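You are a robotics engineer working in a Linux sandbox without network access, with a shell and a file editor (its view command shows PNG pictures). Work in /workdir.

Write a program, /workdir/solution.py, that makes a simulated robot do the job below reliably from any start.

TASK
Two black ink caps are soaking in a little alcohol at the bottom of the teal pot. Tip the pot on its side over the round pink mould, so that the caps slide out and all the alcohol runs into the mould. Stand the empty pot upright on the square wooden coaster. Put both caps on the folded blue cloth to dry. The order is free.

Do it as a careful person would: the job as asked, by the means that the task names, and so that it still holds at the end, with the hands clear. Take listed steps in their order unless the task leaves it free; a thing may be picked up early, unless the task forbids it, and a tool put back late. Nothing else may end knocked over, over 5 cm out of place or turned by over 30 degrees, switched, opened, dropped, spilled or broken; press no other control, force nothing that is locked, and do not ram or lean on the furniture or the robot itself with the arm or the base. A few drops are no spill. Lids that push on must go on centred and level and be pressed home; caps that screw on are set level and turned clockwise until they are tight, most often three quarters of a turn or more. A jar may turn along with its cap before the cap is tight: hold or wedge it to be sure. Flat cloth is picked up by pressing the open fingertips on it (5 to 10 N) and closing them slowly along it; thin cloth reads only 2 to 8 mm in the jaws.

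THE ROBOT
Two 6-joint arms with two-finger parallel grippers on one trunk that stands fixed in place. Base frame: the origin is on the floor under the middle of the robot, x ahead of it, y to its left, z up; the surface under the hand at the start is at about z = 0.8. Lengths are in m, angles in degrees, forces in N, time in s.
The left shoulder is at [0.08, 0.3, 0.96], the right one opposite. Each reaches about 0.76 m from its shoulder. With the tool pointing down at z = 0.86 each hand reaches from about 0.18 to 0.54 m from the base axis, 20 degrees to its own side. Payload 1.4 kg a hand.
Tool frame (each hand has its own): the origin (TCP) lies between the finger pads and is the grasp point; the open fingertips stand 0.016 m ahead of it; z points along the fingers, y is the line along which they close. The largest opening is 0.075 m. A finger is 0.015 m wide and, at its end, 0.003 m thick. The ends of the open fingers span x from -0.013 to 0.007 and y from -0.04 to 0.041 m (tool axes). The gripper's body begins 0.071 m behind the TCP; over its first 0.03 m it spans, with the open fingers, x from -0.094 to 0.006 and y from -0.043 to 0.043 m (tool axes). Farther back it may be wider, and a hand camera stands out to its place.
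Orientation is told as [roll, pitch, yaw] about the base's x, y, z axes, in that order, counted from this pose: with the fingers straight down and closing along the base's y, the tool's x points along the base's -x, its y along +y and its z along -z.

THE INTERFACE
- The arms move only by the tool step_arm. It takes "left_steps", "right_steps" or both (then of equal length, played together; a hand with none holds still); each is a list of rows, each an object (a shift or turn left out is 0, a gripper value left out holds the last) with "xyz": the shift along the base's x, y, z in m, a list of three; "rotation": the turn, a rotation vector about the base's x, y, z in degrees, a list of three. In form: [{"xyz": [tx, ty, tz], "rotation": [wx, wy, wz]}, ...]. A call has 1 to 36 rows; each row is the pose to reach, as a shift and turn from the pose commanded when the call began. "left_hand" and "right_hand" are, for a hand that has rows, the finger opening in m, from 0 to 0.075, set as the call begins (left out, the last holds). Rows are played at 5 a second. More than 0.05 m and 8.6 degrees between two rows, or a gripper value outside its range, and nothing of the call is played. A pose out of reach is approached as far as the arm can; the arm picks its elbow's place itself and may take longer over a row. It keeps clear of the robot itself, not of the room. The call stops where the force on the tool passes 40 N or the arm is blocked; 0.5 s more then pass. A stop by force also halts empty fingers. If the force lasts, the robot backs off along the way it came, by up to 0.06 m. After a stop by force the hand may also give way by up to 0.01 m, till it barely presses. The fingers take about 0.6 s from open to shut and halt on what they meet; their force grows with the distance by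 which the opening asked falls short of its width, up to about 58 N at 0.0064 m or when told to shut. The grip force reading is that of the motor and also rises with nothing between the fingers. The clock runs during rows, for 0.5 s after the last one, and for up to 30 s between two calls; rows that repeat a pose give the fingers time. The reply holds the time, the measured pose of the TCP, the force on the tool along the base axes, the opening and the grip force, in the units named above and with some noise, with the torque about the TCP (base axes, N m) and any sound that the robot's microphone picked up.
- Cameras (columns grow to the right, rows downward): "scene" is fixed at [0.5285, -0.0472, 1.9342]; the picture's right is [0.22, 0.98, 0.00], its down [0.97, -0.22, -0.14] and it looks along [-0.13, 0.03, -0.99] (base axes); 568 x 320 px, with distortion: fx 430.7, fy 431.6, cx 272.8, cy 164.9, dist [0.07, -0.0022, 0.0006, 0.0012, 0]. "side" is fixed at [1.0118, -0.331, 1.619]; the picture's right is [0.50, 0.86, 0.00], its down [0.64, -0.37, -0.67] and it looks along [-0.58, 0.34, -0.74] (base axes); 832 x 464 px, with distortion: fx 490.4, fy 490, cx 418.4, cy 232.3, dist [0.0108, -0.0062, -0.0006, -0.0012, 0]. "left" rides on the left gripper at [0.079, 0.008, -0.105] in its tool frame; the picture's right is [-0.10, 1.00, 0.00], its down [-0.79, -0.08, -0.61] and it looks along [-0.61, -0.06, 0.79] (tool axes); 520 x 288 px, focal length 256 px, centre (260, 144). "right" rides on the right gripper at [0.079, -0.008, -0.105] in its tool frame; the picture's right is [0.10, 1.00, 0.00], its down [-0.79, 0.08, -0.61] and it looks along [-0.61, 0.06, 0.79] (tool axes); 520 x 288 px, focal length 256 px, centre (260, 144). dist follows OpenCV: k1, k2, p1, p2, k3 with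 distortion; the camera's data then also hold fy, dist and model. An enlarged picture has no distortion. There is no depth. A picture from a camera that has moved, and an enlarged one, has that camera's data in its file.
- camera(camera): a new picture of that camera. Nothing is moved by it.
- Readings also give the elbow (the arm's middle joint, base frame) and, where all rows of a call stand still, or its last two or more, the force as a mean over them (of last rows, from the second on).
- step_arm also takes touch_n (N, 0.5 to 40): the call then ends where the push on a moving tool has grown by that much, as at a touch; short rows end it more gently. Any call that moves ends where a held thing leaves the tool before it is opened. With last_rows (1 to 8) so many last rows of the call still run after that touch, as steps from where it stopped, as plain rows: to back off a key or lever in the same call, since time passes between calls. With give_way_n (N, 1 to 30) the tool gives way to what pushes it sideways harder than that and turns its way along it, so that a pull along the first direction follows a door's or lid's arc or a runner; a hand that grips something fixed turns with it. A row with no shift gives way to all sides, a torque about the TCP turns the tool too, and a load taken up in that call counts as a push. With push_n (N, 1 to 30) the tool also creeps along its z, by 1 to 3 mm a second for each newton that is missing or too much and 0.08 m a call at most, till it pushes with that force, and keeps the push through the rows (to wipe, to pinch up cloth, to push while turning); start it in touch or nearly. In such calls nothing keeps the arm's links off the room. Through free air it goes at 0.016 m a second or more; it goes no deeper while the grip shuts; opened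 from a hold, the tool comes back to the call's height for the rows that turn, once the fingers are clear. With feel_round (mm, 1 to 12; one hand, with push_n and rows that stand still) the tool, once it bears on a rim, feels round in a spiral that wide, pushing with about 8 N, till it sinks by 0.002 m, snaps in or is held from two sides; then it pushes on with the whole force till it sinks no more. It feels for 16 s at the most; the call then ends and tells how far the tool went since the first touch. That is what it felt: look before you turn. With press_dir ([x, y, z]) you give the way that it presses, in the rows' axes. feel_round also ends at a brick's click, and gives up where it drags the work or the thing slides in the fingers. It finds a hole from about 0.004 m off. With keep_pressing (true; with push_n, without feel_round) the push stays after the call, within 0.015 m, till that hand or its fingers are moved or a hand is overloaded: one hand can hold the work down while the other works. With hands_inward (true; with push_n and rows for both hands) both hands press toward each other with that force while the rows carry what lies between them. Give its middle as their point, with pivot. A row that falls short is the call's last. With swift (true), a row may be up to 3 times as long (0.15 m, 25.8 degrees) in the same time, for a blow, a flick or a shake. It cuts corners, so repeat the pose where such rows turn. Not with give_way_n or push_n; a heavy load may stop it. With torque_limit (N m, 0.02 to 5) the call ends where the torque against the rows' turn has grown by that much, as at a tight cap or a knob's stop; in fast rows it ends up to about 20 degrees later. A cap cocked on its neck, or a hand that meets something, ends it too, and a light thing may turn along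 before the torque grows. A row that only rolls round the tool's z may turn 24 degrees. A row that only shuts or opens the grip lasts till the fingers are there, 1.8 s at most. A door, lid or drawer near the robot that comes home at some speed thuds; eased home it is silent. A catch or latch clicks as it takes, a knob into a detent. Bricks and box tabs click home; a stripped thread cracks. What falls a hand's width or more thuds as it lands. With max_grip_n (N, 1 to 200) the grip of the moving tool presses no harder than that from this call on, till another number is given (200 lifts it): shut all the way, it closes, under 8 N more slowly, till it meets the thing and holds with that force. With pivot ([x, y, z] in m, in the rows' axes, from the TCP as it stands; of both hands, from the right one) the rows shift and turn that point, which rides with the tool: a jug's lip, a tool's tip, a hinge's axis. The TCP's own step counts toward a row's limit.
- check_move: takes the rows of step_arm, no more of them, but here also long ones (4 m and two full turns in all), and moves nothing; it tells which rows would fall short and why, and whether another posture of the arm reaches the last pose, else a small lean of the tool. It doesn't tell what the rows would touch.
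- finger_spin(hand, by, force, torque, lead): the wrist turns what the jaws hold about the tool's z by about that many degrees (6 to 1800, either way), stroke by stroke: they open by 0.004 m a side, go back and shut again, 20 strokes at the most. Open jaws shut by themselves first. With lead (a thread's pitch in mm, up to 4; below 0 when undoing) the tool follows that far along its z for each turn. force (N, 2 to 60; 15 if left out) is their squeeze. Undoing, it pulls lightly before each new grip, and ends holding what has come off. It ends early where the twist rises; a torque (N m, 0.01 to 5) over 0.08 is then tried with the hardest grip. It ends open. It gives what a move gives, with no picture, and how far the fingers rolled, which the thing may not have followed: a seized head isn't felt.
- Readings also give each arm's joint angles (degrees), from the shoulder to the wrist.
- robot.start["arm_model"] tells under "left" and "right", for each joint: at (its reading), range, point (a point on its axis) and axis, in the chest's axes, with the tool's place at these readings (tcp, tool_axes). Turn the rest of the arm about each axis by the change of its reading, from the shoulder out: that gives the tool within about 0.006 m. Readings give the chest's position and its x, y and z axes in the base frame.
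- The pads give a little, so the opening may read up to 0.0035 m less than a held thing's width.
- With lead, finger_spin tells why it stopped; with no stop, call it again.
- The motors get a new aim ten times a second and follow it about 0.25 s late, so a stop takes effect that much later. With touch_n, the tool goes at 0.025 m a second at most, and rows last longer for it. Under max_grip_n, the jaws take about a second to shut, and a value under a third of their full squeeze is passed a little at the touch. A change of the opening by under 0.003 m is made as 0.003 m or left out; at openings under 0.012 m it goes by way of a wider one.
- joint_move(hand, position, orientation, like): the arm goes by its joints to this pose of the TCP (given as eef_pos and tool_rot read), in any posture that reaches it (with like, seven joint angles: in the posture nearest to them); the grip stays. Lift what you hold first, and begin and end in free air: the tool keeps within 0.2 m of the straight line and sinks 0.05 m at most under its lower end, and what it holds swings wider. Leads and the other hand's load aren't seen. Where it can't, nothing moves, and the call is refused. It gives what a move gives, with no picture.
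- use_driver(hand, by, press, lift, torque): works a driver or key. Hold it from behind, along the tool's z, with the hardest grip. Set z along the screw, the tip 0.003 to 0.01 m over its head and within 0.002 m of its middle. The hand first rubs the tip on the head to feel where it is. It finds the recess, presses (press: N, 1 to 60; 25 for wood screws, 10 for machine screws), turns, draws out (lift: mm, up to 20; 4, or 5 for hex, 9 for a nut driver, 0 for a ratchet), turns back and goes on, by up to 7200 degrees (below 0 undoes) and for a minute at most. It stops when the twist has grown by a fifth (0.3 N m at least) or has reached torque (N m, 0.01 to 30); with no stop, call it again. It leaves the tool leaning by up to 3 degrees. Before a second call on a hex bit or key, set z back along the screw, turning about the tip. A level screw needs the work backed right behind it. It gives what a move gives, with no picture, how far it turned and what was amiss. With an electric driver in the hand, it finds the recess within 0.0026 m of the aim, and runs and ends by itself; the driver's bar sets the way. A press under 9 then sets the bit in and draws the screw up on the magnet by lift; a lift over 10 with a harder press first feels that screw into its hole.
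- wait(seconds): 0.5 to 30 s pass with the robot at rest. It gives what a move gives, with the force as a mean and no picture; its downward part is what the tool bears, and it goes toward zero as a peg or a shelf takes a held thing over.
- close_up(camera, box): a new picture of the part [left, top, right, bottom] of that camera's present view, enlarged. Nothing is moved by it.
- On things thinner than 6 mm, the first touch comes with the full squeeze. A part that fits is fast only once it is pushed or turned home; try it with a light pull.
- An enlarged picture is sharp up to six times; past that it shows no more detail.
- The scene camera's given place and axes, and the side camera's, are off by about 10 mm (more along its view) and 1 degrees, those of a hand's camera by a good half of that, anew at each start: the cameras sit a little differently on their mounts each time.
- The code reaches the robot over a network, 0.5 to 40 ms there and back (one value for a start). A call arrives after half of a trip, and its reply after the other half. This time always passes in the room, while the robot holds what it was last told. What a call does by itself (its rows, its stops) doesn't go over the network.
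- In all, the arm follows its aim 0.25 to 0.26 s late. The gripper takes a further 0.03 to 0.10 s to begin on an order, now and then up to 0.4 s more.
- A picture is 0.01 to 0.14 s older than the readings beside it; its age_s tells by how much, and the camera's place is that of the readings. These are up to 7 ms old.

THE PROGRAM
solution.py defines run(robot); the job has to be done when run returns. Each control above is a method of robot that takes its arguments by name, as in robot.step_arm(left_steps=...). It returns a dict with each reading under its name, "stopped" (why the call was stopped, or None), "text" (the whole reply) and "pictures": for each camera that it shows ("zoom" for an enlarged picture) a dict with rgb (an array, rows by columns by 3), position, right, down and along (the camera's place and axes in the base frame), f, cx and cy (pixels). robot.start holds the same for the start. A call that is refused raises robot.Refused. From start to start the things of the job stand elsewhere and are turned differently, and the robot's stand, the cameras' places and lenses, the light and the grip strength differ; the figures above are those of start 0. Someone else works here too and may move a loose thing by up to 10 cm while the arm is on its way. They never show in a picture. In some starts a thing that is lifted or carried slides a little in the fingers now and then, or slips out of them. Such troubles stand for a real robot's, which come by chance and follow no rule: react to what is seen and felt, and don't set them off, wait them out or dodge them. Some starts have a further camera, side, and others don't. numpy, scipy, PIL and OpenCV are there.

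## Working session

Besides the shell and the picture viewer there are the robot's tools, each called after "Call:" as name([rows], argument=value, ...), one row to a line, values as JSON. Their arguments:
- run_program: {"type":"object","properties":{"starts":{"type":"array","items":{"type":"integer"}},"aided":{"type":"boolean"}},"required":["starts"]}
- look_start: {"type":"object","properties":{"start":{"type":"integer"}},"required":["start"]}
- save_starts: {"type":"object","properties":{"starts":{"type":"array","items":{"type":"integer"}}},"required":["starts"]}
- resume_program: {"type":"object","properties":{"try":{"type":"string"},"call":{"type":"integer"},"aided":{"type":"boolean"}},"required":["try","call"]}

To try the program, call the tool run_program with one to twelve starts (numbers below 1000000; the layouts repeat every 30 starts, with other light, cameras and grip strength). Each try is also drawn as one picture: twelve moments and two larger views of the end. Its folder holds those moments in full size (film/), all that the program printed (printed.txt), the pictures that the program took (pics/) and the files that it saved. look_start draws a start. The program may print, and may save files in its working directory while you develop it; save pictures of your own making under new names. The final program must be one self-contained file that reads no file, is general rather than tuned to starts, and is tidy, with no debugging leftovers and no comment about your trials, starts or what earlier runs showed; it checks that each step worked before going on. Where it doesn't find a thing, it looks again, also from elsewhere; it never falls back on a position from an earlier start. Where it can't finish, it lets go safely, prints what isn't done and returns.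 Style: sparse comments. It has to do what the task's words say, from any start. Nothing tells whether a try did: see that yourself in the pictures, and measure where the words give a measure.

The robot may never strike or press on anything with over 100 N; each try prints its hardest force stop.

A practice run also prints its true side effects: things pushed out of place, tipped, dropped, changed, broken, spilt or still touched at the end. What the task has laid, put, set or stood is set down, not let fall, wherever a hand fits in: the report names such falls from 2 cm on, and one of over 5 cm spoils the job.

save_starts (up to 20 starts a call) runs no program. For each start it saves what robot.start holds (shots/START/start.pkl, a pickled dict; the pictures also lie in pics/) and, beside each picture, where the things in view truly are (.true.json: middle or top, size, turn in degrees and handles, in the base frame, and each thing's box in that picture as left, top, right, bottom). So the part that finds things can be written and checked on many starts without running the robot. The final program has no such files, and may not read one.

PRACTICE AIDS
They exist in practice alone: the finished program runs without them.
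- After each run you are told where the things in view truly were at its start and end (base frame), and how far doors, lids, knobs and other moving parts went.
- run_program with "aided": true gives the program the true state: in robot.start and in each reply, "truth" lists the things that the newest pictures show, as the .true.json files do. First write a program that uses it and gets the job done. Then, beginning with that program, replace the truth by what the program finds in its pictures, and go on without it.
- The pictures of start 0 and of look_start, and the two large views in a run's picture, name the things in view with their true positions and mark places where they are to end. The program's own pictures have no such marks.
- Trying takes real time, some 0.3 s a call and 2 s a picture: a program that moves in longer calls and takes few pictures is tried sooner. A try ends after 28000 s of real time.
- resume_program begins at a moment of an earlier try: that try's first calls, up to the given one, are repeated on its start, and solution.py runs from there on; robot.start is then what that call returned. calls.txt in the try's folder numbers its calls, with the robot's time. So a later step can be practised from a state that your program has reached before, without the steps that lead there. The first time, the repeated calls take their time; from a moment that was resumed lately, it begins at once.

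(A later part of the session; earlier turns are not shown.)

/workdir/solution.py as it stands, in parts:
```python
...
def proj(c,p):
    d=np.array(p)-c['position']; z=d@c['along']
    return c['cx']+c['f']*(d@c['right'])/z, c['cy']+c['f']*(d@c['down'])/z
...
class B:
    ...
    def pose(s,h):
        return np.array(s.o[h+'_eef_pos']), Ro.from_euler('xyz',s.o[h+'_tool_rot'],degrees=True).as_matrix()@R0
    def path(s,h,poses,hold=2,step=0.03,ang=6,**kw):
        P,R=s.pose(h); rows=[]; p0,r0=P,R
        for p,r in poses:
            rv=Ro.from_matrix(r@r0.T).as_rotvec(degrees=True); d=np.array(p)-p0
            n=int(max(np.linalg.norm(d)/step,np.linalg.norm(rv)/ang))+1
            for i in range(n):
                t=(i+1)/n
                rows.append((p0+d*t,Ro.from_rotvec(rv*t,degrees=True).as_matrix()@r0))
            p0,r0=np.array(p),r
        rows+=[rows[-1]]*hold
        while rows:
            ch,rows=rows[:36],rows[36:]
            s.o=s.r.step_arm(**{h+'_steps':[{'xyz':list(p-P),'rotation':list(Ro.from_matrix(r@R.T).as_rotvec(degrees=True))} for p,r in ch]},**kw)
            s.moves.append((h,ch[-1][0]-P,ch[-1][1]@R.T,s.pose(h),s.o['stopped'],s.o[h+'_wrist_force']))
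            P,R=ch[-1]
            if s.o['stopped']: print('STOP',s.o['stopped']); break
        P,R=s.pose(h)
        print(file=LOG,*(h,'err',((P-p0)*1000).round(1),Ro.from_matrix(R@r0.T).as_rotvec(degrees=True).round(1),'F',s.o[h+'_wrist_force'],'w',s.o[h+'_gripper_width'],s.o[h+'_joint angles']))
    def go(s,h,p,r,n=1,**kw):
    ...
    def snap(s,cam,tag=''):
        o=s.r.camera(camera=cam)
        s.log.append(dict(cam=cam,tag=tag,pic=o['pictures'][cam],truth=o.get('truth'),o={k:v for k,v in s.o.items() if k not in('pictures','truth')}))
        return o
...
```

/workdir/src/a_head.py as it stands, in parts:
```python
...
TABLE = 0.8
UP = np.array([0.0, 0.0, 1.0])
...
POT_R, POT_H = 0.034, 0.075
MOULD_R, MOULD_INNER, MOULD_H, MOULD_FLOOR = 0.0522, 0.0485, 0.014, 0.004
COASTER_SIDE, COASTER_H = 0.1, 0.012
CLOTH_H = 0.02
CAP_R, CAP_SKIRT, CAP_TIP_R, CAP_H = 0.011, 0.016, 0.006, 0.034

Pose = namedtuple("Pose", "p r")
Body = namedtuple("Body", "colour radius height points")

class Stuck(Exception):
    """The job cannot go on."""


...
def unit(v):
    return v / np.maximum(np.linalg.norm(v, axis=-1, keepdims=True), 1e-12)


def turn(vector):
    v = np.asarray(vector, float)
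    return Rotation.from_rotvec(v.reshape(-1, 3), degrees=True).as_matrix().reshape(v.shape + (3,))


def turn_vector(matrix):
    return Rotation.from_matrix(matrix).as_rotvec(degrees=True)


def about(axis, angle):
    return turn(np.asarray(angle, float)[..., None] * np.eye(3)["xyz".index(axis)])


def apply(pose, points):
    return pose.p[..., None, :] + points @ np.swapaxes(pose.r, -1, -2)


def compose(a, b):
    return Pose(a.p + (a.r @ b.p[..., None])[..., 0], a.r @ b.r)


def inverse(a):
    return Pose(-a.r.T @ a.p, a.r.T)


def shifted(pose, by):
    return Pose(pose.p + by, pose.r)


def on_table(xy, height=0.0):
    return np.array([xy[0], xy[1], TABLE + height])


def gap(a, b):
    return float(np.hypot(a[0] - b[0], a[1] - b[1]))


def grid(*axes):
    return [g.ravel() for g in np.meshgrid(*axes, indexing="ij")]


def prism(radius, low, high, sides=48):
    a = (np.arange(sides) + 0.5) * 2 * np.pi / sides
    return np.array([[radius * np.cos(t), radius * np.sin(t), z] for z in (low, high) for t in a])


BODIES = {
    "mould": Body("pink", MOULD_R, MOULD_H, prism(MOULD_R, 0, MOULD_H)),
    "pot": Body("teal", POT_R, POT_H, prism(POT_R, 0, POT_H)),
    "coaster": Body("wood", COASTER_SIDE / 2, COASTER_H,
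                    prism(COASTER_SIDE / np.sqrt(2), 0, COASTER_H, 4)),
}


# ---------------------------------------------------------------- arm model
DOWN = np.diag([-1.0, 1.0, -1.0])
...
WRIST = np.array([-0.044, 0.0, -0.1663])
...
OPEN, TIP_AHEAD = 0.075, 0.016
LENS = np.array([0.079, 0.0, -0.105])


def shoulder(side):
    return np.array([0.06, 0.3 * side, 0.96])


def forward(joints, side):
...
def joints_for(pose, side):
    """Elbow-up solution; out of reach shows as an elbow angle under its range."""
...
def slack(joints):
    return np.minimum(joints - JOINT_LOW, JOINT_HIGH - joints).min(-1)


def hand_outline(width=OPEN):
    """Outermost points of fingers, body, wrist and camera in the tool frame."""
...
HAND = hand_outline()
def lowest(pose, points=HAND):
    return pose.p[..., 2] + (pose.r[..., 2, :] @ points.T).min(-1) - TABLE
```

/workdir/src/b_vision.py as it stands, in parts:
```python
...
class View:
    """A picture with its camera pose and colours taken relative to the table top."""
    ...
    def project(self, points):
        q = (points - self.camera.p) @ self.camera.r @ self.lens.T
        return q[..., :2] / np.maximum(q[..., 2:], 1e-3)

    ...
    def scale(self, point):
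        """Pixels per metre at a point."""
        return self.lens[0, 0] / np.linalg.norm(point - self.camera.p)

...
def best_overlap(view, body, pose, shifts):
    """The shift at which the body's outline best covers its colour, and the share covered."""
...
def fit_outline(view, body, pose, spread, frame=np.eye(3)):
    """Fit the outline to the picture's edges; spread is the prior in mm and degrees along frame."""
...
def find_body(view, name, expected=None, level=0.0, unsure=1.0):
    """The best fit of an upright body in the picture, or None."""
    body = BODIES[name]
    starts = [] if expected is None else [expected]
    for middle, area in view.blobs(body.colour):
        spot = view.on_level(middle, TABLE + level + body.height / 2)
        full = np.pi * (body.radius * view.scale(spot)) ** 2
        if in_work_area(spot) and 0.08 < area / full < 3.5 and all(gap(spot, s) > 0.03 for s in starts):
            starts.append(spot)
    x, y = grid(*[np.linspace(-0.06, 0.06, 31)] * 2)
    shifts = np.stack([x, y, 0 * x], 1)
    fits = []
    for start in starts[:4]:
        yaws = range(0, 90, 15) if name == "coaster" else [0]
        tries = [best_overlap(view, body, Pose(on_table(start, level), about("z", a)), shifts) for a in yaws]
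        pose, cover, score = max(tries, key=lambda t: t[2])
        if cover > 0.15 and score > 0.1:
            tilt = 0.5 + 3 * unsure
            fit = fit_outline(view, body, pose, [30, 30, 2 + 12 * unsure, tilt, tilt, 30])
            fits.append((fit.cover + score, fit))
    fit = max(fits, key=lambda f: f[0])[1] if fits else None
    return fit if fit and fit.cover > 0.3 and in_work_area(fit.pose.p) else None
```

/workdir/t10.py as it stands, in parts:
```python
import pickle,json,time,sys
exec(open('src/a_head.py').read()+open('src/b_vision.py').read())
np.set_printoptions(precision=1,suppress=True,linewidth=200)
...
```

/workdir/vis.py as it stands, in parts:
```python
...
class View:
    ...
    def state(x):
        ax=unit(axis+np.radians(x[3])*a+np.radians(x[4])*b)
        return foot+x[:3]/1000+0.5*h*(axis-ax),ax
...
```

View /workdir/pics/a.png

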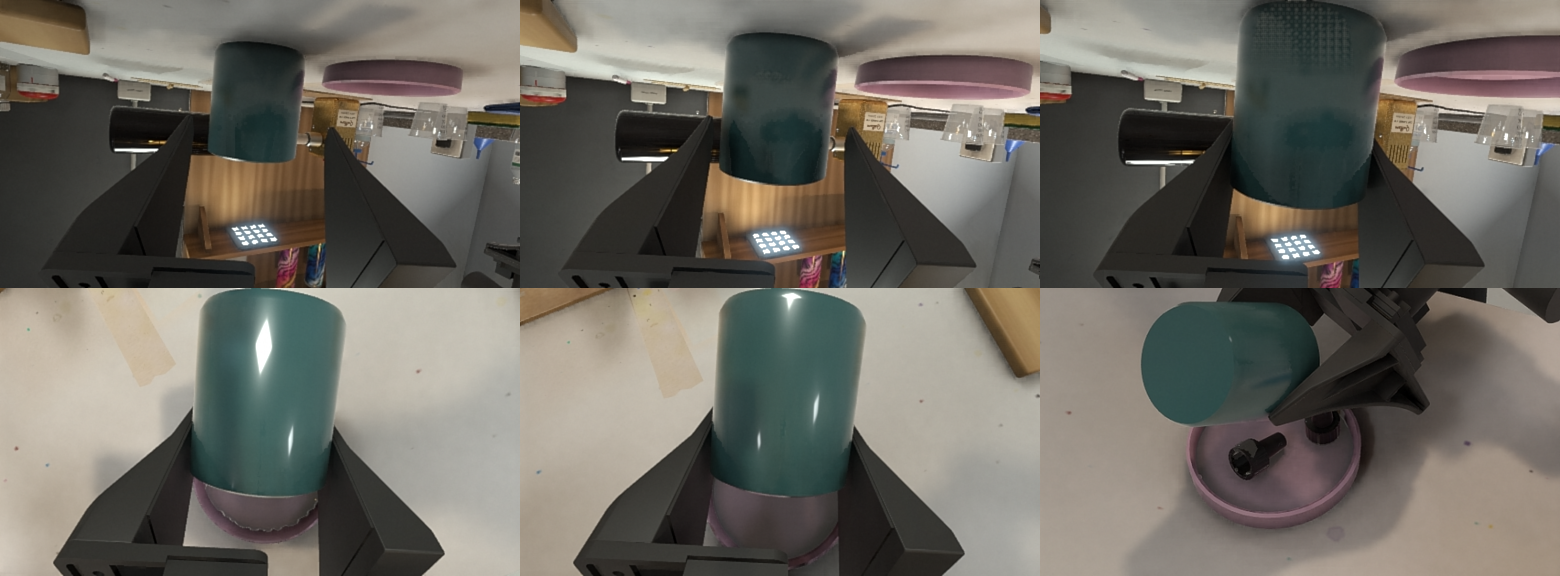

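```bash
cd /workdir && df -h . | tail -1 && python3 - <<'E'
import json,numpy as np
R=[]
for s in range(30):
    T={}
    for c in('scene','side'):
        for t in json.load(open(f'shots/{s}/pics/000_{c}.true.json'))['things']: T[t['name'],tuple(np.round(t['centre'],2))]=t
    if s in(0,7): 
        for t in T.values(): print(t['name'],t['centre'],t['size'],t.get('yaw'),t.get('foot_top_z'))
    R+=[t['size']+t['foot_top_z'] for t in T.values() if 'cloth' in t['name'] and t['centre'][0]<0.55]
print(np.percentile(R,[0,25,50,75,100],axis=0))
E
cat runs/007_start1/calls.txt | head -5; ls runs/007_start1 runs/007_start1/pics | head -20
```

```text
/dev/vda        252G  1.7G   80G   3% /
tool pot [0.53, -0.05, 0.837] [0.068, 0.068, 0.075] -90.0 [0.8, 0.875]
coaster mould [0.466, 0.088, 0.807] [0.106, 0.105, 0.014] -92.0 [0.8, 0.814]
wooden coaster [0.565, -0.3, 0.806] [0.1, 0.1, 0.012] 6.0 [0.8, 0.812]
ink bottle cap [0.53, -0.063, 0.821] [0.022, 0.021, 0.034] -90.0 [0.804, 0.838]
folded cleaning cloth [0.468, 0.376, 0.81] [0.161, 0.168, 0.02] -128.0 [0.799, 0.821]
ink bottle cap [0.53, -0.037, 0.821] [0.022, 0.021, 0.034] -90.0 [0.804, 0.838]
ink bottle cap [0.665, -0.346, 0.873] [0.022, 0.021, 0.034] -86.0 [0.856, 0.89]
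white ink bottle [0.665, -0.346, 0.843] [0.029, 0.029, 0.086] -86.0 [0.8, 0.886]
mixing cup [0.665, 0.37, 0.833] [0.062, 0.06, 0.066] -94.0 [0.8, 0.866]
ink bottle cap [0.661, -0.401, 0.873] [0.022, 0.021, 0.034] -71.0 [0.856, 0.89]
teal ink bottle [0.661, -0.401, 0.843] [0.029, 0.029, 0.086] -71.0 [0.8, 0.886]
ink bottle cap [0.661, -0.458, 0.873] [0.022, 0.021, 0.034] -70.0 [0.856, 0.89]
blue ink bottle [0.661, -0.458, 0.843] [0.029, 0.029, 0.086] -70.0 [0.8, 0.886]
mixing cup [0.675, 0.455, 0.833] [0.062, 0.06, 0.066] -108.0 [0.8, 0.866]
ink bottle cap [0.663, -0.519, 0.873] [0.022, 0.021, 0.034] -89.0 [0.856, 0.89]
purple ink bottle [0.663, -0.519, 0.843] [0.029, 0.029, 0.086] -89.0 [0.8, 0.886]
tool pot [0.53, -0.05, 0.837] [0.068, 0.068, 0.075] -90.0 [0.8, 0.875]
coaster mould [0.517, 0.076, 0.807] [0.106, 0.105, 0.014] 117.0 [0.8, 0.814]
wooden coaster [0.53, -0.189, 0.806] [0.1, 0.1, 0.012] 72.0 [0.8, 0.812]
folded cleaning cloth [0.459, 0.399, 0.81] [0.161, 0.168, 0.02] -13.0 [0.799, 0.821]
ink bottle cap [0.53, -0.037, 0.821] [0.022, 0.021, 0.034] -90.0 [0.804, 0.838]
ink bottle cap [0.665, -0.346, 0.873] [0.022, 0.021, 0.034] -86.0 [0.856, 0.89]
white ink bottle [0.665, -0.346, 0.843] [0.029, 0.029, 0.086] -86.0 [0.8, 0.886]
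mixing cup [0.665, 0.37, 0.833] [0.062, 0.06, 0.066] -94.0 [0.8, 0.866]
ink bottle cap [0.661, -0.401, 0.873] [0.022, 0.021, 0.034] -71.0 [0.856, 0.89]
teal ink bottle [0.661, -0.401, 0.843] [0.029, 0.029, 0.086] -71.0 [0.8, 0.886]
ink bottle cap [0.661, -0.458, 0.873] [0.022, 0.021, 0.034] -70.0 [0.856, 0.89]
blue ink bottle [0.661, -0.458, 0.843] [0.029, 0.029, 0.086] -70.0 [0.8, 0.886]
mixing cup [0.675, 0.455, 0.833] [0.062, 0.06, 0.066] -108.0 [0.8, 0.866]
ink bottle cap [0.663, -0.519, 0.873] [0.022, 0.021, 0.034] -89.0 [0.856, 0.89]
purple ink bottle [0.663, -0.519, 0.843] [0.029, 0.029, 0.086] -89.0 [0.8, 0.886]
red ink bottle [0.747, -0.373, 0.843] [0.029, 0.029, 0.086] -89.0 [0.8, 0.886]
[[0.161 0.168 0.02  0.799 0.821]
 [0.161 0.168 0.02  0.799 0.821]
 [0.161 0.168 0.02  0.799 0.821]
 [0.161 0.168 0.02  0.799 0.821]
 [0.161 0.168 0.02  0.799 0.821]]
1 2.2 s step_arm
2 3.5 s step_arm
3 6.8 s step_arm
4 8.1 s step_arm
5 9.2 s step_arm
runs/007_start1:
calls.txt
film
film.png
log.pkl
log.txt
moves.pkl
pics
printed.txt
solution.py

runs/007_start1/pics:
000_left.json
000_left.png
000_right.json
000_right.png
000_scene.json
000_scene.png
000_side.json
000_side.png
```

```bash
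cd /workdir && python3 - <<'E'
s=open('src/a_head.py').read()
s=s.replace('CLOTH_H = 0.02\n','CLOTH_SIDE, CLOTH_H = 0.163, 0.02\n')
s=s.replace('''                    prism(COASTER_SIDE / np.sqrt(2), 0, COASTER_H, 4)),
}''','''                    prism(COASTER_SIDE / np.sqrt(2), 0, COASTER_H, 4)),
    "cloth": Body("blue", CLOTH_SIDE / 2, CLOTH_H, prism(CLOTH_SIDE / np.sqrt(2), 0, CLOTH_H, 4)),
}
SQUARE = ("coaster", "cloth")''')
s=s.replace('''class Stuck(Exception):
    """The job cannot go on."""
''','''class Setback(Exception):
    """A step went wrong and may be tried again."""
''')
s=s.replace('''def grid(*axes):''','''def between(a, b, share):
    return Pose(a.p + share * (b.p - a.p), turn(share * turn_vector(b.r @ a.r.T)) @ a.r)


def apart(a, b):
    return float(np.linalg.norm(a.p - b.p)), float(np.linalg.norm(turn_vector(a.r @ b.r.T)))


def pick(poses, i):
    return Pose(poses.p[i], poses.r[i])


def penalty(value, wanted, softness):
    return np.exp(np.clip((wanted - value) / softness, -30, 30))


def grid(*axes):''')
s=s.replace('LENS = np.array([0.079, 0.0, -0.105])\n','''LENS = np.array([0.079, 0.0, -0.105])
GAZE = np.array([-0.397, 0.0, 0.918])
FINGERTIPS = np.array([[0.006, -0.0396, TIP_AHEAD], [0.006, 0.0396, TIP_AHEAD]])
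SIDES = {"left": 1, "right": -1}
''')
open('src/a_head.py','w').write(s)
s=open('src/b_vision.py').read()
s=s.replace('if name == "coaster" else [0]','if name in SQUARE else [0]')
s+='''

def find_fingertips(brightness):
    """Pixels of the open fingertips in a hand camera's brightest-of-all picture, or None."""
    tips = []
    for left, right in ((60, 245), (275, 460)):
        part = cv2.resize(brightness[70:200, left:right].astype(np.float32), None, fx=4, fy=4,
                          interpolation=cv2.INTER_CUBIC)
        dark, light = np.percentile(part, 8), np.median(part[:160])
        count, labels, stats, _ = cv2.connectedComponentsWithStats((part < (dark + light) / 2).astype(np.uint8))
        if count < 2:
            return None
        rows, columns = np.nonzero(labels == 1 + stats[1:, 4].argmax())
        column = columns[rows < rows.min() + 8].mean()
        tips.append([(column + 0.5) / 4 - 0.5 + left, rows.min() / 4 - 0.5 + 70])
    return np.array(tips)
'''
open('src/b_vision.py','w').write(s)
E
cat > src/c_world.py <<'E'


# ---------------------------------------------------------------- estimation

ARM_SPREAD = [1.0, 0.6, 0.6, 1.8, 1.8, 3.0, 4, 4, 4, 0.6, 0.6, 0.6]
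FIXED_SPREAD = [11, 11, 16, 1.2, 1.2, 1.2]
UNKNOWN = 300.0
SURPRISE = 22


def read_pose(reading, hand):
    r = Rotation.from_euler("xyz", reading[hand + "_tool_rot"], degrees=True).as_matrix()
    return Pose(np.array(reading[hand + "_eef_pos"], float), r @ DOWN)


class World:
    """Kalman estimate, in mm and degrees, of joint offsets, camera mounts and the things' places."""

    def __init__(self, robot):
        self.robot, self.reading = robot, robot.start
        self.fixed = [name for name in ("scene", "side") if name in robot.start["pictures"]]
        spreads = {**{hand: ARM_SPREAD for hand in SIDES}, **{name: FIXED_SPREAD for name in self.fixed},
                   **{name: [UNKNOWN] * 2 for name in BODIES}}
        ends = np.cumsum([len(s) for s in spreads.values()])
        self.slot = {name: np.arange(end - len(s), end) for (name, s), end in zip(spreads.items(), ends)}
        self.state = np.zeros(ends[-1])
        self.cov = np.diag(np.square(np.concatenate(list(spreads.values()))))
        self.known, self.lifted = set(), set()
        self.brightest = {}

    def call(self, control, **arguments):
        self.reading = getattr(self.robot, control)(**arguments)
        return self.reading

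    def place(self, name):
        return self.state[self.slot[name]] / 1000

    def doubt(self, name):
        return np.sqrt(self.cov[self.slot[name], self.slot[name]].max()) / 1000

    def forget(self, name, spread=UNKNOWN):
        self.cov[self.slot[name], self.slot[name]] += spread ** 2

    def put(self, name, xy):
        self.state[self.slot[name]] = 1000 * np.asarray(xy)[:2]
        self.forget(name, 15)

    def level(self, name):
        on_coaster = "coaster" in self.known and gap(self.place(name), self.place("coaster")) < 0.05
        return COASTER_H if name == "pot" and on_coaster else 0.0

    def ground(self, points, caps_in_mould=False):
        """Height over the table of what stands under the points."""
        height = np.zeros(points.shape[:-1])
        for name in self.known - self.lifted:
            body = BODIES[name]
            radius = body.radius * (np.sqrt(2) if name in SQUARE else 1)
            top = MOULD_FLOOR + CAP_H if name == "mould" and caps_in_mould else body.height + self.level(name)
            distance = np.linalg.norm(points[..., :2] - self.place(name), axis=-1)
            height = np.maximum(height, top * np.clip((radius + 0.02 - distance) / 0.01, 0, 1))
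        return height

    def headroom(self, pose, points, caps_in_mould=False):
        points = apply(pose, points)
        return (points[..., 2] - TABLE - self.ground(points, caps_in_mould)).min(-1)

    def corrected(self, hand, pose, sign=1, state=None):
        """A read pose turned into the true one, or back with sign -1."""
        offsets = (self.state if state is None else state)[self.slot[hand]][:6]
        joints = joints_for(pose, SIDES[hand])
        change = compose(forward(joints + sign * offsets, SIDES[hand]), inverse(forward(joints, SIDES[hand])))
        return compose(change, pose)

    def shoot(self, name):
        """A new picture, and its camera's pose as a function of the state."""
        picture = self.call("camera", camera=name)["pictures"][name]
        told = Pose(np.array(picture["position"], float),
                    np.array([picture[axis] for axis in ("right", "down", "along")], float).T)
        read = read_pose(self.reading, name) if name in SIDES else None

        def camera(state):
            error = state[self.slot[name]][-6:]
            pose = compose(told, Pose(error[:3] / 1000, turn(error[3:])))
            if read is None:
                return pose
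            return compose(self.corrected(name, read, state=state), compose(inverse(read), pose))

        if read is not None and self.reading[name + "_gripper_width"] > OPEN - 0.002:
            self.brightest[name] = np.maximum(self.brightest.get(name, 0), picture["rgb"].max(-1))
        return View(picture, camera(self.state)), camera

    def _innovation(self, residual, noise):
        value = residual(self.state)
        jacobian = np.stack([(residual(self.state + 0.01 * e) - value) * 100 for e in np.eye(len(self.state))], 1)
        return value, jacobian, noise

    def _surprise(self, value, jacobian, noise):
        return value @ np.linalg.solve(jacobian @ self.cov @ jacobian.T + noise, value)

    def _absorb(self, value, jacobian, noise):
        gain = np.linalg.solve(jacobian @ self.cov @ jacobian.T + noise, jacobian @ self.cov).T
        keep = np.eye(len(self.state)) - gain @ jacobian
        self.state = self.state - gain @ value
        self.cov = keep @ self.cov @ keep.T + gain @ noise @ gain.T

    def _sighting(self, name, fit, view, camera):
        body = BODIES[name]
        relative = compose(inverse(view.camera), fit.pose)
        middle = fit.pose.p + fit.pose.r[:, 2] * body.height / 2
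        sight = middle - view.camera.p
        height = TABLE + (self.level(name) if name in self.known else 0) + body.height / 2
        blur, floor = (3, 6.0) if name == "cloth" else (0.6 if name == "pot" else 0.35, 0.8)
        depth = 1000 * sight * (0.003 + blur / (body.radius * view.scale(middle)))
        noise = np.linalg.inv(fit.information + 1e-4 * np.eye(6))[:5, :5]
        noise += np.diag(np.square([floor] * 3 + [floor * (0.5 if name == "mould" else 1.5)] * 2))
        noise[:3, :3] += np.outer(depth, depth) + np.eye(3) * (3 * np.linalg.norm(sight)) ** 2

        def residual(state):
            pose = compose(camera(state), relative)
            centre = 1000 * (pose.p + pose.r[:, 2] * body.height / 2)
            return np.r_[centre - [*state[self.slot[name]], 1000 * height], np.degrees(np.cross(UP, pose.r[:, 2]))[:2]]

        return residual, noise

    def look(self, camera_name, names=None):
        """Take a picture and learn from it; gives the view and the fits of the things seen."""
        view, camera = self.shoot(camera_name)
        if camera_name in SIDES:
            joints = self.slot[camera_name][:6]
            self.cov[joints, joints] += 0.04 ** 2
        slot = self.slot[camera_name]
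        unsure = min(1.0, np.sqrt(self.cov[slot, slot][-6:].sum()) / 12)
        sightings, seen = [], {}
        for name in set(names or BODIES) - self.lifted:
            known = name in self.known
            fit = find_body(view, name, self.place(name) if known else None, self.level(name) if known else 0, unsure)
            if fit:
                sighting = self._sighting(name, fit, view, camera)
                sightings.append((self._surprise(*self._innovation(*sighting)), name, fit, sighting))
        for _, name, fit, sighting in sorted(sightings, key=lambda s: s[:2]):
            innovation = self._innovation(*sighting)
            before = self.cov.copy()
            if self._surprise(*innovation) > SURPRISE and fit.cover > 0.45:
                self.forget(name)
            if self._surprise(*innovation) > SURPRISE or (name not in self.known and fit.cover < 0.45):
                self.cov = before
                continue
            self._absorb(*innovation)
            self.known.add(name)
            seen[name] = fit
        view.camera = camera(self.state)
        return view, seen

    def sight_fingertips(self, hand):
        """Tie a hand's camera to its open fingertips."""
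        view, camera = self.shoot(hand)
        read, pixels = read_pose(self.reading, hand), find_fingertips(self.brightest[hand])
        if pixels is None:
            return

        def residual(state):
            view.camera = camera(state)
            return (view.project(apply(self.corrected(hand, read, state=state), FINGERTIPS)) - pixels).ravel()

        innovation = self._innovation(residual, np.eye(4) + 1.5 * np.tile(np.eye(2), (2, 2)))
        if self._surprise(*innovation) < SURPRISE:
            self._absorb(*innovation)
E
cat > src/d_arm.py <<'E'


# ---------------------------------------------------------------- arm

CRUISE = 0.11


class Arm:
    """Moves one hand; all poses are true ones, as far as the world knows the arm's errors."""

    def __init__(self, world, hand):
        self.world, self.hand, self.side = world, hand, SIDES[hand]
        self.held_width = None

    @property
    def pose(self):
        return self.world.corrected(self.hand, read_pose(self.world.reading, self.hand))

    @property
    def width(self):
        return self.world.reading[self.hand + "_gripper_width"]

    def joints(self, pose):
        return joints_for(pose, self.side)

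    def strain(self, pose):
        return penalty(slack(self.joints(pose)), 10, 3)

    def follow(self, poses, step=0.035, angle=7.0, **options):
        """Play straight pieces through the poses. Shifts count from the read pose, which keeps the sag out."""
        origin = read_pose(self.world.reading, self.hand)
        path = [origin]
        for pose in poses:
            start, end = path[-1], self.world.corrected(self.hand, pose, -1)
            distance, rotation = apart(start, end)
            count = int(max(distance / step, rotation / angle)) + 1
            path += [between(start, end, (i + 1) / count) for i in range(count)]
        path = path[1:] + path[-1:] * 2
        for i in range(0, len(path), 36):
            rows = [{"xyz": (pose.p - origin.p).tolist(), "rotation": turn_vector(pose.r @ origin.r.T).tolist()}
                    for pose in path[i:i + 36]]
            stopped = self.world.call("step_arm", **{self.hand + "_steps": rows}, **options)["stopped"]
            origin = path[i + len(rows) - 1]
            if self.held_width and self.width < 0.4 * self.held_width:
                self.held_width = None
                raise Setback(f"something slipped out of the {self.hand} hand")
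            if stopped:
                raise Setback(f"the {self.hand} arm was stopped: {stopped}")

    def settle(self, target, within=0.002, tries=4):
        """Correct what friction and load leave over."""
        for _ in range(tries):
            distance, rotation = apart(self.pose, target)
            if distance < within and rotation < 700 * within:
                break
            self.follow([target])

    def creep(self, target, step=0.01, within=0.002):
        """Go in a straight line, correcting on the way."""
        start = self.pose
        count = int(apart(start, target)[0] / step) + 1
        for i in range(count):
            self.follow([between(start, target, (i + 1) / count)], step=0.005)
        self.settle(target, within)

    def travel(self, target):
        """Go by the joints, over everything on the table."""
        start, end = self.joints(self.pose), self.joints(target)
        path = forward(np.linspace(start, end, int(abs(end - start).max() / 10) + 2), self.side)
        lift = np.maximum(CRUISE - lowest(path), 0)
        self.follow([shifted(pick(path, i), UP * lift[i]) for i in range(len(lift))] + [target])

    def fingers(self, width, force=200):
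        self.held_width = None
        self.follow([self.pose] * 6, max_grip_n=force, **{self.hand + "_hand": width})

    def grip(self, force, least, most):
        self.fingers(0.0, force)
        if least < self.width < most:
            self.held_width = self.width
        return self.held_width is not None

    def facing(self, target, distance=0.29, wrist=None, near=None):
        """A pose from which the hand's camera sees the target, with the wrist joints or the hand near a wish."""
        yaw, lean, sway = grid(np.arange(-180, 180, 10.0), np.arange(-30, 50, 8.0), np.arange(-56, 57, 8.0))
        r = about("z", yaw) @ about("y", -lean) @ about("x", sway) @ DOWN
        poses = Pose(target - r @ (LENS + distance * GAZE), r)
        joints = self.joints(poses)
        cost = self.strain(poses) + penalty(lowest(poses), CRUISE, 0.006)
        if near is not None:
            cost += np.square((poses.p - near) / 0.03).sum(1) + np.square(joints[:, 5] / 60)
        else:
            cost += np.square((joints[:, 4:] - (wrist or (0, 0))) / 25).sum(1) + 5 * (1 + r[:, 2] @ GAZE)
        return pick(poses, cost.argmin())

    def park(self, watching=None):
        spot = np.array([0.28, 0.45 * self.side, 0.98])
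        if watching is None:
            self.travel(Pose(spot, about("z", 30 * self.side) @ DOWN))
        else:
            self.travel(self.facing(watching, gap(spot, watching) + 0.15, near=spot + [0, 0, 0.04]))
E
cat > src/e_pot.py <<'E'


# ---------------------------------------------------------------- the pot

GRIP_LEAN, GRIP_HEIGHT, POT_FORCE = 63, 0.058, 35
CARRY = 0.012
TILTS = np.array([0, 15, 30, 42, 54, 64, 72, 79, 86, 93, 102, 110, 115, 119, 123, 127.0])
DRY_TILT, LIP_BEFORE_MIDDLE = 55, 0.018
POT_POINTS = np.vstack([prism(POT_R, 0, POT_H, 12), prism(POT_R, 0.025, 0.05, 8)])


class PotHand:
    """Takes, tips and stands the pot with one arm."""

    def __init__(self, world, arm, watch):
        self.world, self.arm, self.watch = world, arm, watch
        self.hold = Pose(UP * GRIP_HEIGHT, about("y", -GRIP_LEAN) @ DOWN)

    @property
    def pot(self):
        return compose(self.arm.pose, inverse(self.hold))

    @property
    def points(self):
        return np.vstack([POT_POINTS, apply(self.hold, hand_outline(2 * POT_R))])

    def tool(self, pot):
        return compose(pot, self.hold)

    def upright(self, xy, level):
        """The pot's pose at a place, turned to suit the arm and what lies about."""
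        start = shoulder(self.arm.side)
        offsets = np.arange(-60, 61, 4.0)
        r = about("z", np.degrees(np.arctan2(xy[1] - start[1], xy[0] - start[0])) + offsets)
        pots = Pose(np.tile(on_table(xy, level), (len(r), 1)), r)
        tools = self.tool(pots)
        behind = HAND[HAND[:, 2] < -0.08]
        cost = np.square(offsets / 40)
        for back in (0, 0.04, 0.07):
            poses = shifted(tools, -back * r[..., 0])
            cost += self.arm.strain(poses) + penalty(self.world.headroom(poses, behind), 0.01, 0.003)
        return pick(pots, cost.argmin())

    def take(self):
        world, arm = self.world, self.arm
        start = self.upright(world.place("pot"), world.level("pot"))
        ahead = start.r[:, 0]

        def before(back, rise):
            pot = Pose(on_table(world.place("pot"), world.level("pot")), start.r)
            return shifted(self.tool(pot), rise * UP - back * ahead)

        arm.travel(before(0.085, 0.04))
        for back, rise in ((0.085, 0.025), (0.065, 0.008), (0.04, 0.002)):
            arm.creep(before(back, rise), step=0.02, within=0.003)
            if "pot" not in world.look(arm.hand, ["pot"])[1] or gap(world.place("pot"), start.p) > 0.02:
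                raise Setback("the pot is not where it was")
        arm.settle(before(0.04, 0.002), 0.0015)
        arm.creep(before(0, 0), step=0.014)
        if not arm.grip(POT_FORCE, 0.06, 0.072):
            raise Setback("the fingers missed the pot")
        world.lifted.add("pot")
        self.hold = compose(inverse(Pose(on_table(world.place("pot"), world.level("pot")), start.r)), arm.pose)
        self.check_hold()

    def check_hold(self):
        """See how the pot sits in the fingers now."""
        view, _ = self.world.shoot(self.arm.hand)
        pot = self.pot
        fit = fit_held_pot(view, pot, self.arm.pose)
        if fit.cover > 0.25:
            self.hold = compose(inverse(fit.pose), self.arm.pose)
        return fit.cover > 0.25

    def carry(self, goal):
        """Bring the pot over a place, as low as what lies on the way allows."""
        start = self.pot
        start = Pose(start.p, turn(np.degrees(np.cross(start.r[:, 2], UP))) @ start.r)
        way = [between(start, goal, share) for share in np.linspace(0, 1, 12)]
        height = max(pot.p[2] - self.world.headroom(pot, self.points) for pot in way) + CARRY + 0.004
        way = [self.tool(Pose(np.r_[pot.p[:2], height], pot.r)) for pot in way]
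        self.arm.settle(way[0], 0.005, 5)
        for pose in way[4::4] + way[-1:]:
            self.arm.follow([pose], step=0.015, angle=4)
        self.arm.settle(way[-1], 0.004)

    def tipped(self, tilt, heading, spin, caps_in_mould=False):
        """Pot poses with the lip over the mould, as low as pot and hand allow, and the lip's heights."""
        toward = about("z", heading)
        r = toward @ about("y", tilt)
        lip = on_table(self.world.place("mould")) - LIP_BEFORE_MIDDLE * toward[..., 0]
        pot = Pose(lip - r @ [POT_R, 0, POT_H], r @ about("z", spin))
        height = CARRY - self.world.headroom(pot, self.points, caps_in_mould)
        return shifted(pot, height[..., None] * UP), height

    def plan(self):
        """Heading and spin for each tilt: the smoothest way within reach that keeps the lip low, and its cost."""
        angles = np.arange(-180, 180, 5.0)
        heading, spin = np.meshgrid(angles, angles, indexing="ij")
        moves = list(zip(*grid(range(-2, 3), range(-2, 3))))
        total, choices, last = 0, [], None
        for tilt in TILTS:
            pot, height = self.tipped(tilt, heading, spin)
            tool = self.tool(pot)
            joints = self.arm.joints(tool)
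            if last is not None:
                options = [np.roll(total, m, (0, 1)) + np.square((joints - np.roll(last, m, (0, 1))) / 20).sum(-1)
                           + 0.03 * np.dot(m, m) for m in moves]
                choices.append(np.argmin(options, 0))
                total = np.min(options, 0)
            total = total + self.arm.strain(tool) + (tilt > 75) * np.square(height / 0.02)
            last = joints
        i = np.array(np.unravel_index(total.argmin(), total.shape))
        way = [angles[i]]
        for choice in choices[::-1]:
            i = (i - moves[choice[tuple(i)]]) % len(angles)
            way.append(angles[i])
        way = np.unwrap(way[::-1], period=360, axis=0)
        way[1:-1] = (way[:-2] + 2 * way[1:-1] + way[2:]) / 4
        return np.column_stack([TILTS, way]), total.min()

    def pour(self):
        world, arm = self.world, self.arm
        planned = world.place("mould")
        steps, _ = self.plan()
        self.carry(self.tipped(*steps[0])[0])
        for k, step in enumerate(steps):
            arm.follow([self.tool(self.tipped(*step)[0])], step=0.008, angle=4 if step[0] < DRY_TILT else 1.5)
            if step[0] < DRY_TILT and k % 2 == 0:
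                self.watch("mould")
                if gap(world.place("mould"), planned) > 0.015:
                    self.right(steps[:k + 1])
                    return False
            if k % 2 == 0:
                self.check_hold()
            arm.settle(self.tool(self.tipped(*step)[0]), 0.004, 2)
        world.call("wait", seconds=2)
        arm.creep(self.tool(shifted(self.tipped(*steps[-1], True)[0], 0.01 * UP)), within=0.005)
        world.call("wait", seconds=1)
        self.right(steps, True)
        return True

    def right(self, steps, caps_in_mould=False):
        poses = [self.tool(shifted(self.tipped(*step, caps_in_mould)[0], 0.008 * UP)) for step in steps[::-1]]
        for i in range(0, len(poses), 3):
            self.arm.follow(poses[i:i + 3], step=0.015, angle=5)

    def stand(self, xy, level):
        """Set the pot down where the hand holds it over, and draw the hand back."""
        arm = self.arm
        pot = self.upright(xy, level)
        arm.creep(self.tool(shifted(pot, 0.005 * UP)), step=0.008)
        for _ in range(4):
            height = self.pot.p[2]
            arm.follow([self.tool(shifted(pot, -0.004 * UP))], step=0.003)
            if self.pot.p[2] > height - 0.001 and height < pot.p[2] + 0.005:
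                break
        self.world.put("pot", self.pot.p)
        self.let_go()

    def let_go(self):
        arm = self.arm
        arm.fingers(OPEN)
        self.world.lifted.discard("pot")
        back = -unit(arm.pose.r[:, 2] * [1, 1, 0])
        arm.creep(shifted(arm.pose, 0.06 * back + 0.025 * UP), step=0.022, within=0.01)
E
cat >> src/b_vision.py <<'E'


def fit_held_pot(view, pot, tool):
    """The pot between the fingers may have slid along their faces and turned about their closing line."""
    body, frame = BODIES["pot"], tool.r
    x, z = grid(*[np.linspace(-0.012, 0.012, 7)] * 2)
    shifts = np.outer(x, frame[:, 0]) + np.outer(z, frame[:, 2])
    fits = [fit_outline(view, body, pot, [6, 1.5, 6, 1.5, 6, 1.5], frame)]
    if fits[0].cover < 0.45:
        for angle in (-24, -12, 0, 12, 24):
            r = turn(angle * frame[:, 1])
            start = best_overlap(view, body, Pose(tool.p + r @ (pot.p - tool.p), r @ pot.r), shifts)[0]
            fits.append(fit_outline(view, body, start, [6, 1.5, 6, 1.5, 8, 1.5], frame))
    return max(fits, key=lambda fit: fit.cover)
E
cat > src/g_job.py <<'E'


# ---------------------------------------------------------------- the job

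class Job:
    def __init__(self, robot):
        self.world = World(robot)
        self.arms = {hand: Arm(self.world, hand) for hand in SIDES}

    def overview(self, names=None):
        seen = {}
        for camera in self.world.fixed:
            seen.update(self.world.look(camera, names)[1])
        return seen

    def watch(self, name):
        return {**self.world.look("left", [name, "cloth"])[1], **self.overview([name, "mould", "coaster"])}

    def survey(self):
        world = self.world
        for arm in self.arms.values():
            arm.park()
        self.overview()

    def calibrate(self, arm):
        world = self.world
        for wrist in ((0, 0), (30, 60), (-30, -60)):
            arm.travel(arm.facing(on_table(world.place("mould")), wrist=wrist))
            self.overview()
            world.look(arm.hand)
        world.sight_fingertips(arm.hand)

    def do(self):
        world = self.world
        left, right = self.arms["left"], self.arms["right"]
        self.survey()
        self.calibrate(left)
        left.park(on_table(world.place("mould")))
        self.calibrate(right)
        hand = PotHand(world, right, self.watch)
        hand.take()
        while not hand.pour():
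            pass
        goal = hand.upright(world.place("coaster"), COASTER_H)
        hand.carry(goal)
        self.watch("coaster")
        hand.check_hold()
        hand.stand(world.place("coaster"), COASTER_H)
        world.look("right")
        right.park()
        self.overview()
        for d, wrist in ((0.29, (0, 0)), (0.24, (0, 50)), (0.24, (0, -50))):
            left.travel(left.facing(on_table(world.place("mould")), d, wrist=wrist))
            world.look("left")
        left.travel(left.facing(on_table(world.place("cloth"))))
        world.look("left")


def run(robot):
    Job(robot).do()
E
cat > dev_tail.py <<'E'


import pickle as _pk, traceback as _tb, time as _time
np.set_printoptions(precision=1, suppress=True, linewidth=220)
_LOG = open('log.txt', 'w', buffering=1)
_N = {'mould': 'coaster mould', 'pot': 'tool pot', 'coaster': 'wooden coaster', 'cloth': 'folded cleaning cloth'}
_REC, _T = [], {}
def _p(*a): print(len(_REC), *a, file=_LOG)
class _R:
    def __init__(s, r): s.r = r; s.start = r.start; s.Refused = r.Refused
    def __getattr__(s, n):
        def f(**k):
            o = getattr(s.r, n)(**k); _REC.append((n, k, o))
            if n == 'camera':
                _T['caps'] = [t for t in o.get('truth') or [] if t['name'] == 'ink bottle cap' and not (t['centre'][0] > 0.55 and t['centre'][1] < -0.28)]
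            for t in o.get('truth') or []: _T[t['name']] = t
            for l in o['text'].split('\n'):
                if 'sound' in l or 'hear' in l: _p('   SOUND', l[:150])
            if o.get('stopped'): _p('   STOPPED', o['stopped'])
            return o
        return f
def _wrap(cls, name, after=None, before=None):
    if not hasattr(cls, name): return
    f = getattr(cls, name)
    def g(s, *a, **k):
        if before: before(s, *a, **k)
        r = f(s, *a, **k)
        if after: after(s, r, *a, **k)
        return r
    setattr(cls, name, g)
def _look(w, r, cam, *a, **k):
    _p('look', cam, ' '.join(f"{n}:{f.cover:.2f}{(w.place(n) - _T[_N[n]]['centre'][:2]) * 1000 if _N[n] in _T else w.place(n) * 1000}" for n, f in r[1].items()))
    _REC[-1][2]['_cam'] = tuple(r[0].camera)
_wrap(World, 'look', _look)
_wrap(World, 'forget', lambda w, r, n, s=300: _p('   forget', n, s))
_wrap(World, 'sight_fingertips', lambda w, r, h: _p('tips', h, w.state[w.slot[h]], np.sqrt(np.diag(w.cov))[w.slot[h]]))
def _follow(a, r, poses, *x, **k):
    o = a.world.reading
    _p('   mv', a.hand[0], len(poses), a.pose.p * 1000, 'err', (a.pose.p - poses[-1].p) * 1000, round(apart(a.pose, poses[-1])[1], 1), 'q', a.joints(a.pose).round().astype(int), 'w', round(a.width * 1000, 1), 'F', o[a.hand + '_wrist_force'])
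_wrap(Arm, 'follow', _follow)
def _hold(h, r):
    p = h.pot; t = _T.get('tool pot'); c = p.p + p.r[:, 2] * POT_H / 2
    _p('hold', r, 'p', h.hold.p * 1000, 'r', turn_vector(h.hold.r @ (about('y', -GRIP_LEAN) @ DOWN).T), 'tilt', round(np.degrees(np.arccos(p.r[2, 2])), 1), t and (t['tilt'], (c - t['centre']) * 1000, t['foot_top_z']))
_wrap(PotHand, 'check_hold', _hold)
_wrap(PotHand, 'plan', lambda h, r: _p('plan', r[0][::3].tolist(), round(r[1], 1)))
for _n in ('take', 'pour', 'carry', 'stand', 'let_go', 'right'):
    _wrap(PotHand, _n, before=lambda h, *a, _n=_n, **k: _p('==', _n, h.world.reading['time_s']))
_run = run
def run(robot):
    t0 = _time.process_time()
    try:
        _run(_R(robot))
    except Exception:
        _p(_tb.format_exc()); print(_tb.format_exc()[-300:])
    _p('cpu', _time.process_time() - t0)
    _pk.dump((robot.start, _REC), open('rec.pkl', 'wb'))
E
cat > build.py <<'E'
import sys,glob
s=''.join(open(f).read() for f in sorted(glob.glob('src/*.py')))
open('core.py','w').write(s)
if 'final' not in sys.argv: s+=open('dev_tail.py').read()
open('solution.py','w').write(s)
compile(s,'solution.py','exec'); print(len(s.split('\n')),'lines')
E
python3 build.py && cat > t11.py <<'E'
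from core import *
import time
np.set_printoptions(precision=1, suppress=True, linewidth=220)
class R: start={'pictures':{'scene':0}}
w=World(R)
for m,p,c in (((.466,.088),(.53,-.05),(.565,-.3)),((.556,.093),(.53,-.05),(.5,-.2)),((.37,.0),(.48,-.1),(.4,-.2)),((.55,.2),(.53,-.05),(.5,-.2))):
  for hand in ('right','left'):
    for n,x in (('mould',m),('pot',p),('coaster',c),('cloth',(.42,.33))): w.put(n,x); w.known.add(n)
    w.lifted=set()
    a=Arm(w,hand); h=PotHand(w,a,None)
    u=h.upright(p,0); print(hand,'grasp',a.joints(h.tool(u)),w.headroom(h.tool(u),HAND[HAND[:,2]<-0.08])*1000)
    w.lifted={'pot'}
    t=time.time(); st,c_=h.plan(); print(round(time.time()-t,1),'cost',round(c_,1))
    if hand=='right':
      for s in st[[0,4,8,12,15]]:
        pot,z=h.tipped(*s); print('   ',s,round(z*1000),a.joints(h.tool(pot)),apply(h.tool(pot),WRIST[None])[0]*1000)
for hand in SIDES:
    a=Arm(w,hand)
    for wr in ((0,0),(30,60),(-30,-60)):
        p=a.facing(on_table((.5,.08)),wrist=wr); print(hand,p.p*1000,a.joints(p),lowest(p).round(3)*1000)
a=Arm(w,'left'); spot=np.array([.28,.45,.98]); t=on_table((.5,.08)); p=a.facing(t,gap(spot,t)+0.15,near=spot+[0,0,.04]); print(p.p*1000,a.joints(p))
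E
python3 t11.py
```

```text
925 lines
right grasp [ 28.   31.9 116.8 -31.7   0.    0. ] 21.040357150048262
2.2 cost 23.5
    [  0. 125. -20.] 101 [ 25.3  58.   52.9  49.8  61.2 -68.2] [529.  -78.4 998.7]
    [ 54. 130. -20.] 56 [ 40.7  57.1  45.5  59.4   7.  -77.6] [ 451.5   37.  1038.4]
    [ 86. 135. -20.] 28 [ 51.2  60.2  50.8  52.3 -25.1 -82.1] [386.4 105.6 988.6]
    [115. 150.  -5.] 26 [ 58.   69.9  44.7  55.7 -51.6 -96.7] [340.1 147.8 930.8]
    [127. 155.   0.] 38 [  59.9   70.5   48.6   50.7  -63.5 -101.4] [323.1 154.6 908.8]
left grasp [-38.9  40.9 100.1 -23.7   9.1  -4.7] 21.040357150048262
1.4 cost 22.0
right grasp [ 28.   31.9 116.8 -31.7   0.    0. ] 21.040357150048262
1.3 cost 47.3
    [  0. -60.  55.] 101 [ 52.7  65.3  43.2  25.2 -48.9  35.7] [402.3 149.2 998.7]
    [ 54. -70.  50.] 56 [ 42.4  58.3  53.5  26.8 -13.4  79.9] [ 461.2   66.3 1007.6]
    [ 86.  -68.8  31.2] 28 [33.5 64.9 46.2 34.7 17.  98.8] [519.2   4.2 978.1]
    [115.  -63.8  26.2] 41 [ 26.2  71.7  43.4  28.5  48.5 106.3] [564.2 -51.8 934.4]
    [127. -60.  25.] 57 [ 24.2  79.2  32.1  30.9  61.9 110.1] [584.3 -64.4 918.2]
left grasp [-36.7  40.7 100.7 -24.4   0.    0. ] 21.040357150048262
1.4 cost 22.7
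right grasp [ 32.7  22.8 131.3 -34.3 -24.1  13.2] 16.469629565678222
1.4 cost 22.0
    [  0. -50.  30.] 101 [ 67.9  36.5  90.5  48.7 -62.9  85.3] [216.1  83.7 998.7]
    [ 54. -55.  15.] 56 [ 49.2  29.6  91.7  47.6 -11.   95.3] [ 324.6    7.  1041.2]
    [ 86. -60.   0.] 25 [35.  38.7 88.  51.1 22.9 95.4] [404.1 -59.  993.8]
    [115. -60.   0.] 25 [25.3 47.4 88.7 49.9 51.8 82.4] [ 439.5 -120.5  930.7]
    [127. -60.   0.] 38 [22.8 52.7 84.6 57.  63.1 73.9] [ 448.8 -136.5  908.8]
left grasp [-34.6  45.   90.1  -9.3 -39.   24.4] 21.040357150048262
1.4 cost 22.0
right grasp [ 28.   31.9 116.8 -31.7   0.    0. ] 21.040357150048262
1.3 cost 127.5
    [  0. -50.  90.] 107 [ 51.9  67.7  41.    8.8 -10.6   5.5] [ 418.4  157.4 1004.7]
    [ 54. -80.  85.] 74 [ 50.2  68.   50.6  -8.2 -19.1  65.5] [430.2 143.9 968.4]
    [ 86. -95.  80.] 36 [ 50.6  72.7  60.7 -31.1 -28.3  96.8] [417.6 135.8 898.7]
    [ 115.  -108.8   90. ] 84 [ 53.5  86.   47.5 -59.7 -46.3 100.8] [401.3 160.8 873.6]
    [ 127. -115.   85.] 98 [ 54.6  91.3  37.  -58.9 -53.1 108.8] [397.4 174.9 874.9]
left grasp [-36.7  40.7 100.7 -24.4   0.    0. ] 21.040357150048262
1.4 cost 22.2
left [444.9 111.8 952.5] [-26.2  37.1  60.7  72.2  -0.7   3.8] 136.0
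left [449.8  72.1 957.2] [-44.5  36.6  69.3  67.5  26.2  70.2] 129.0
left [484.6 142.2 952.3] [ -4.2  40.1  68.   69.2 -33.6 -69.3] 125.0
right [435.5  25.9 942.2] [41.  48.4 44.2 69.4 -0.3  0.9] 125.0
right [467.7  22.9 951.6] [26.9 52.5 42.2 71.3 24.  62.9] 119.0
right [432.4  66.  950.1] [ 57.6  51.   48.1  67.4 -29.4 -70.7] 118.0
[ 268.9  388.7 1039.4] [ 43.  -19.8 110.9  84.1 -40.5 113.8]
```

```bash
cd /workdir && sed -i 's|(poses.p - near) / 0.03|(poses.p - near) / 0.05|' src/d_arm.py && python3 build.py
```

```text
925 lines
```

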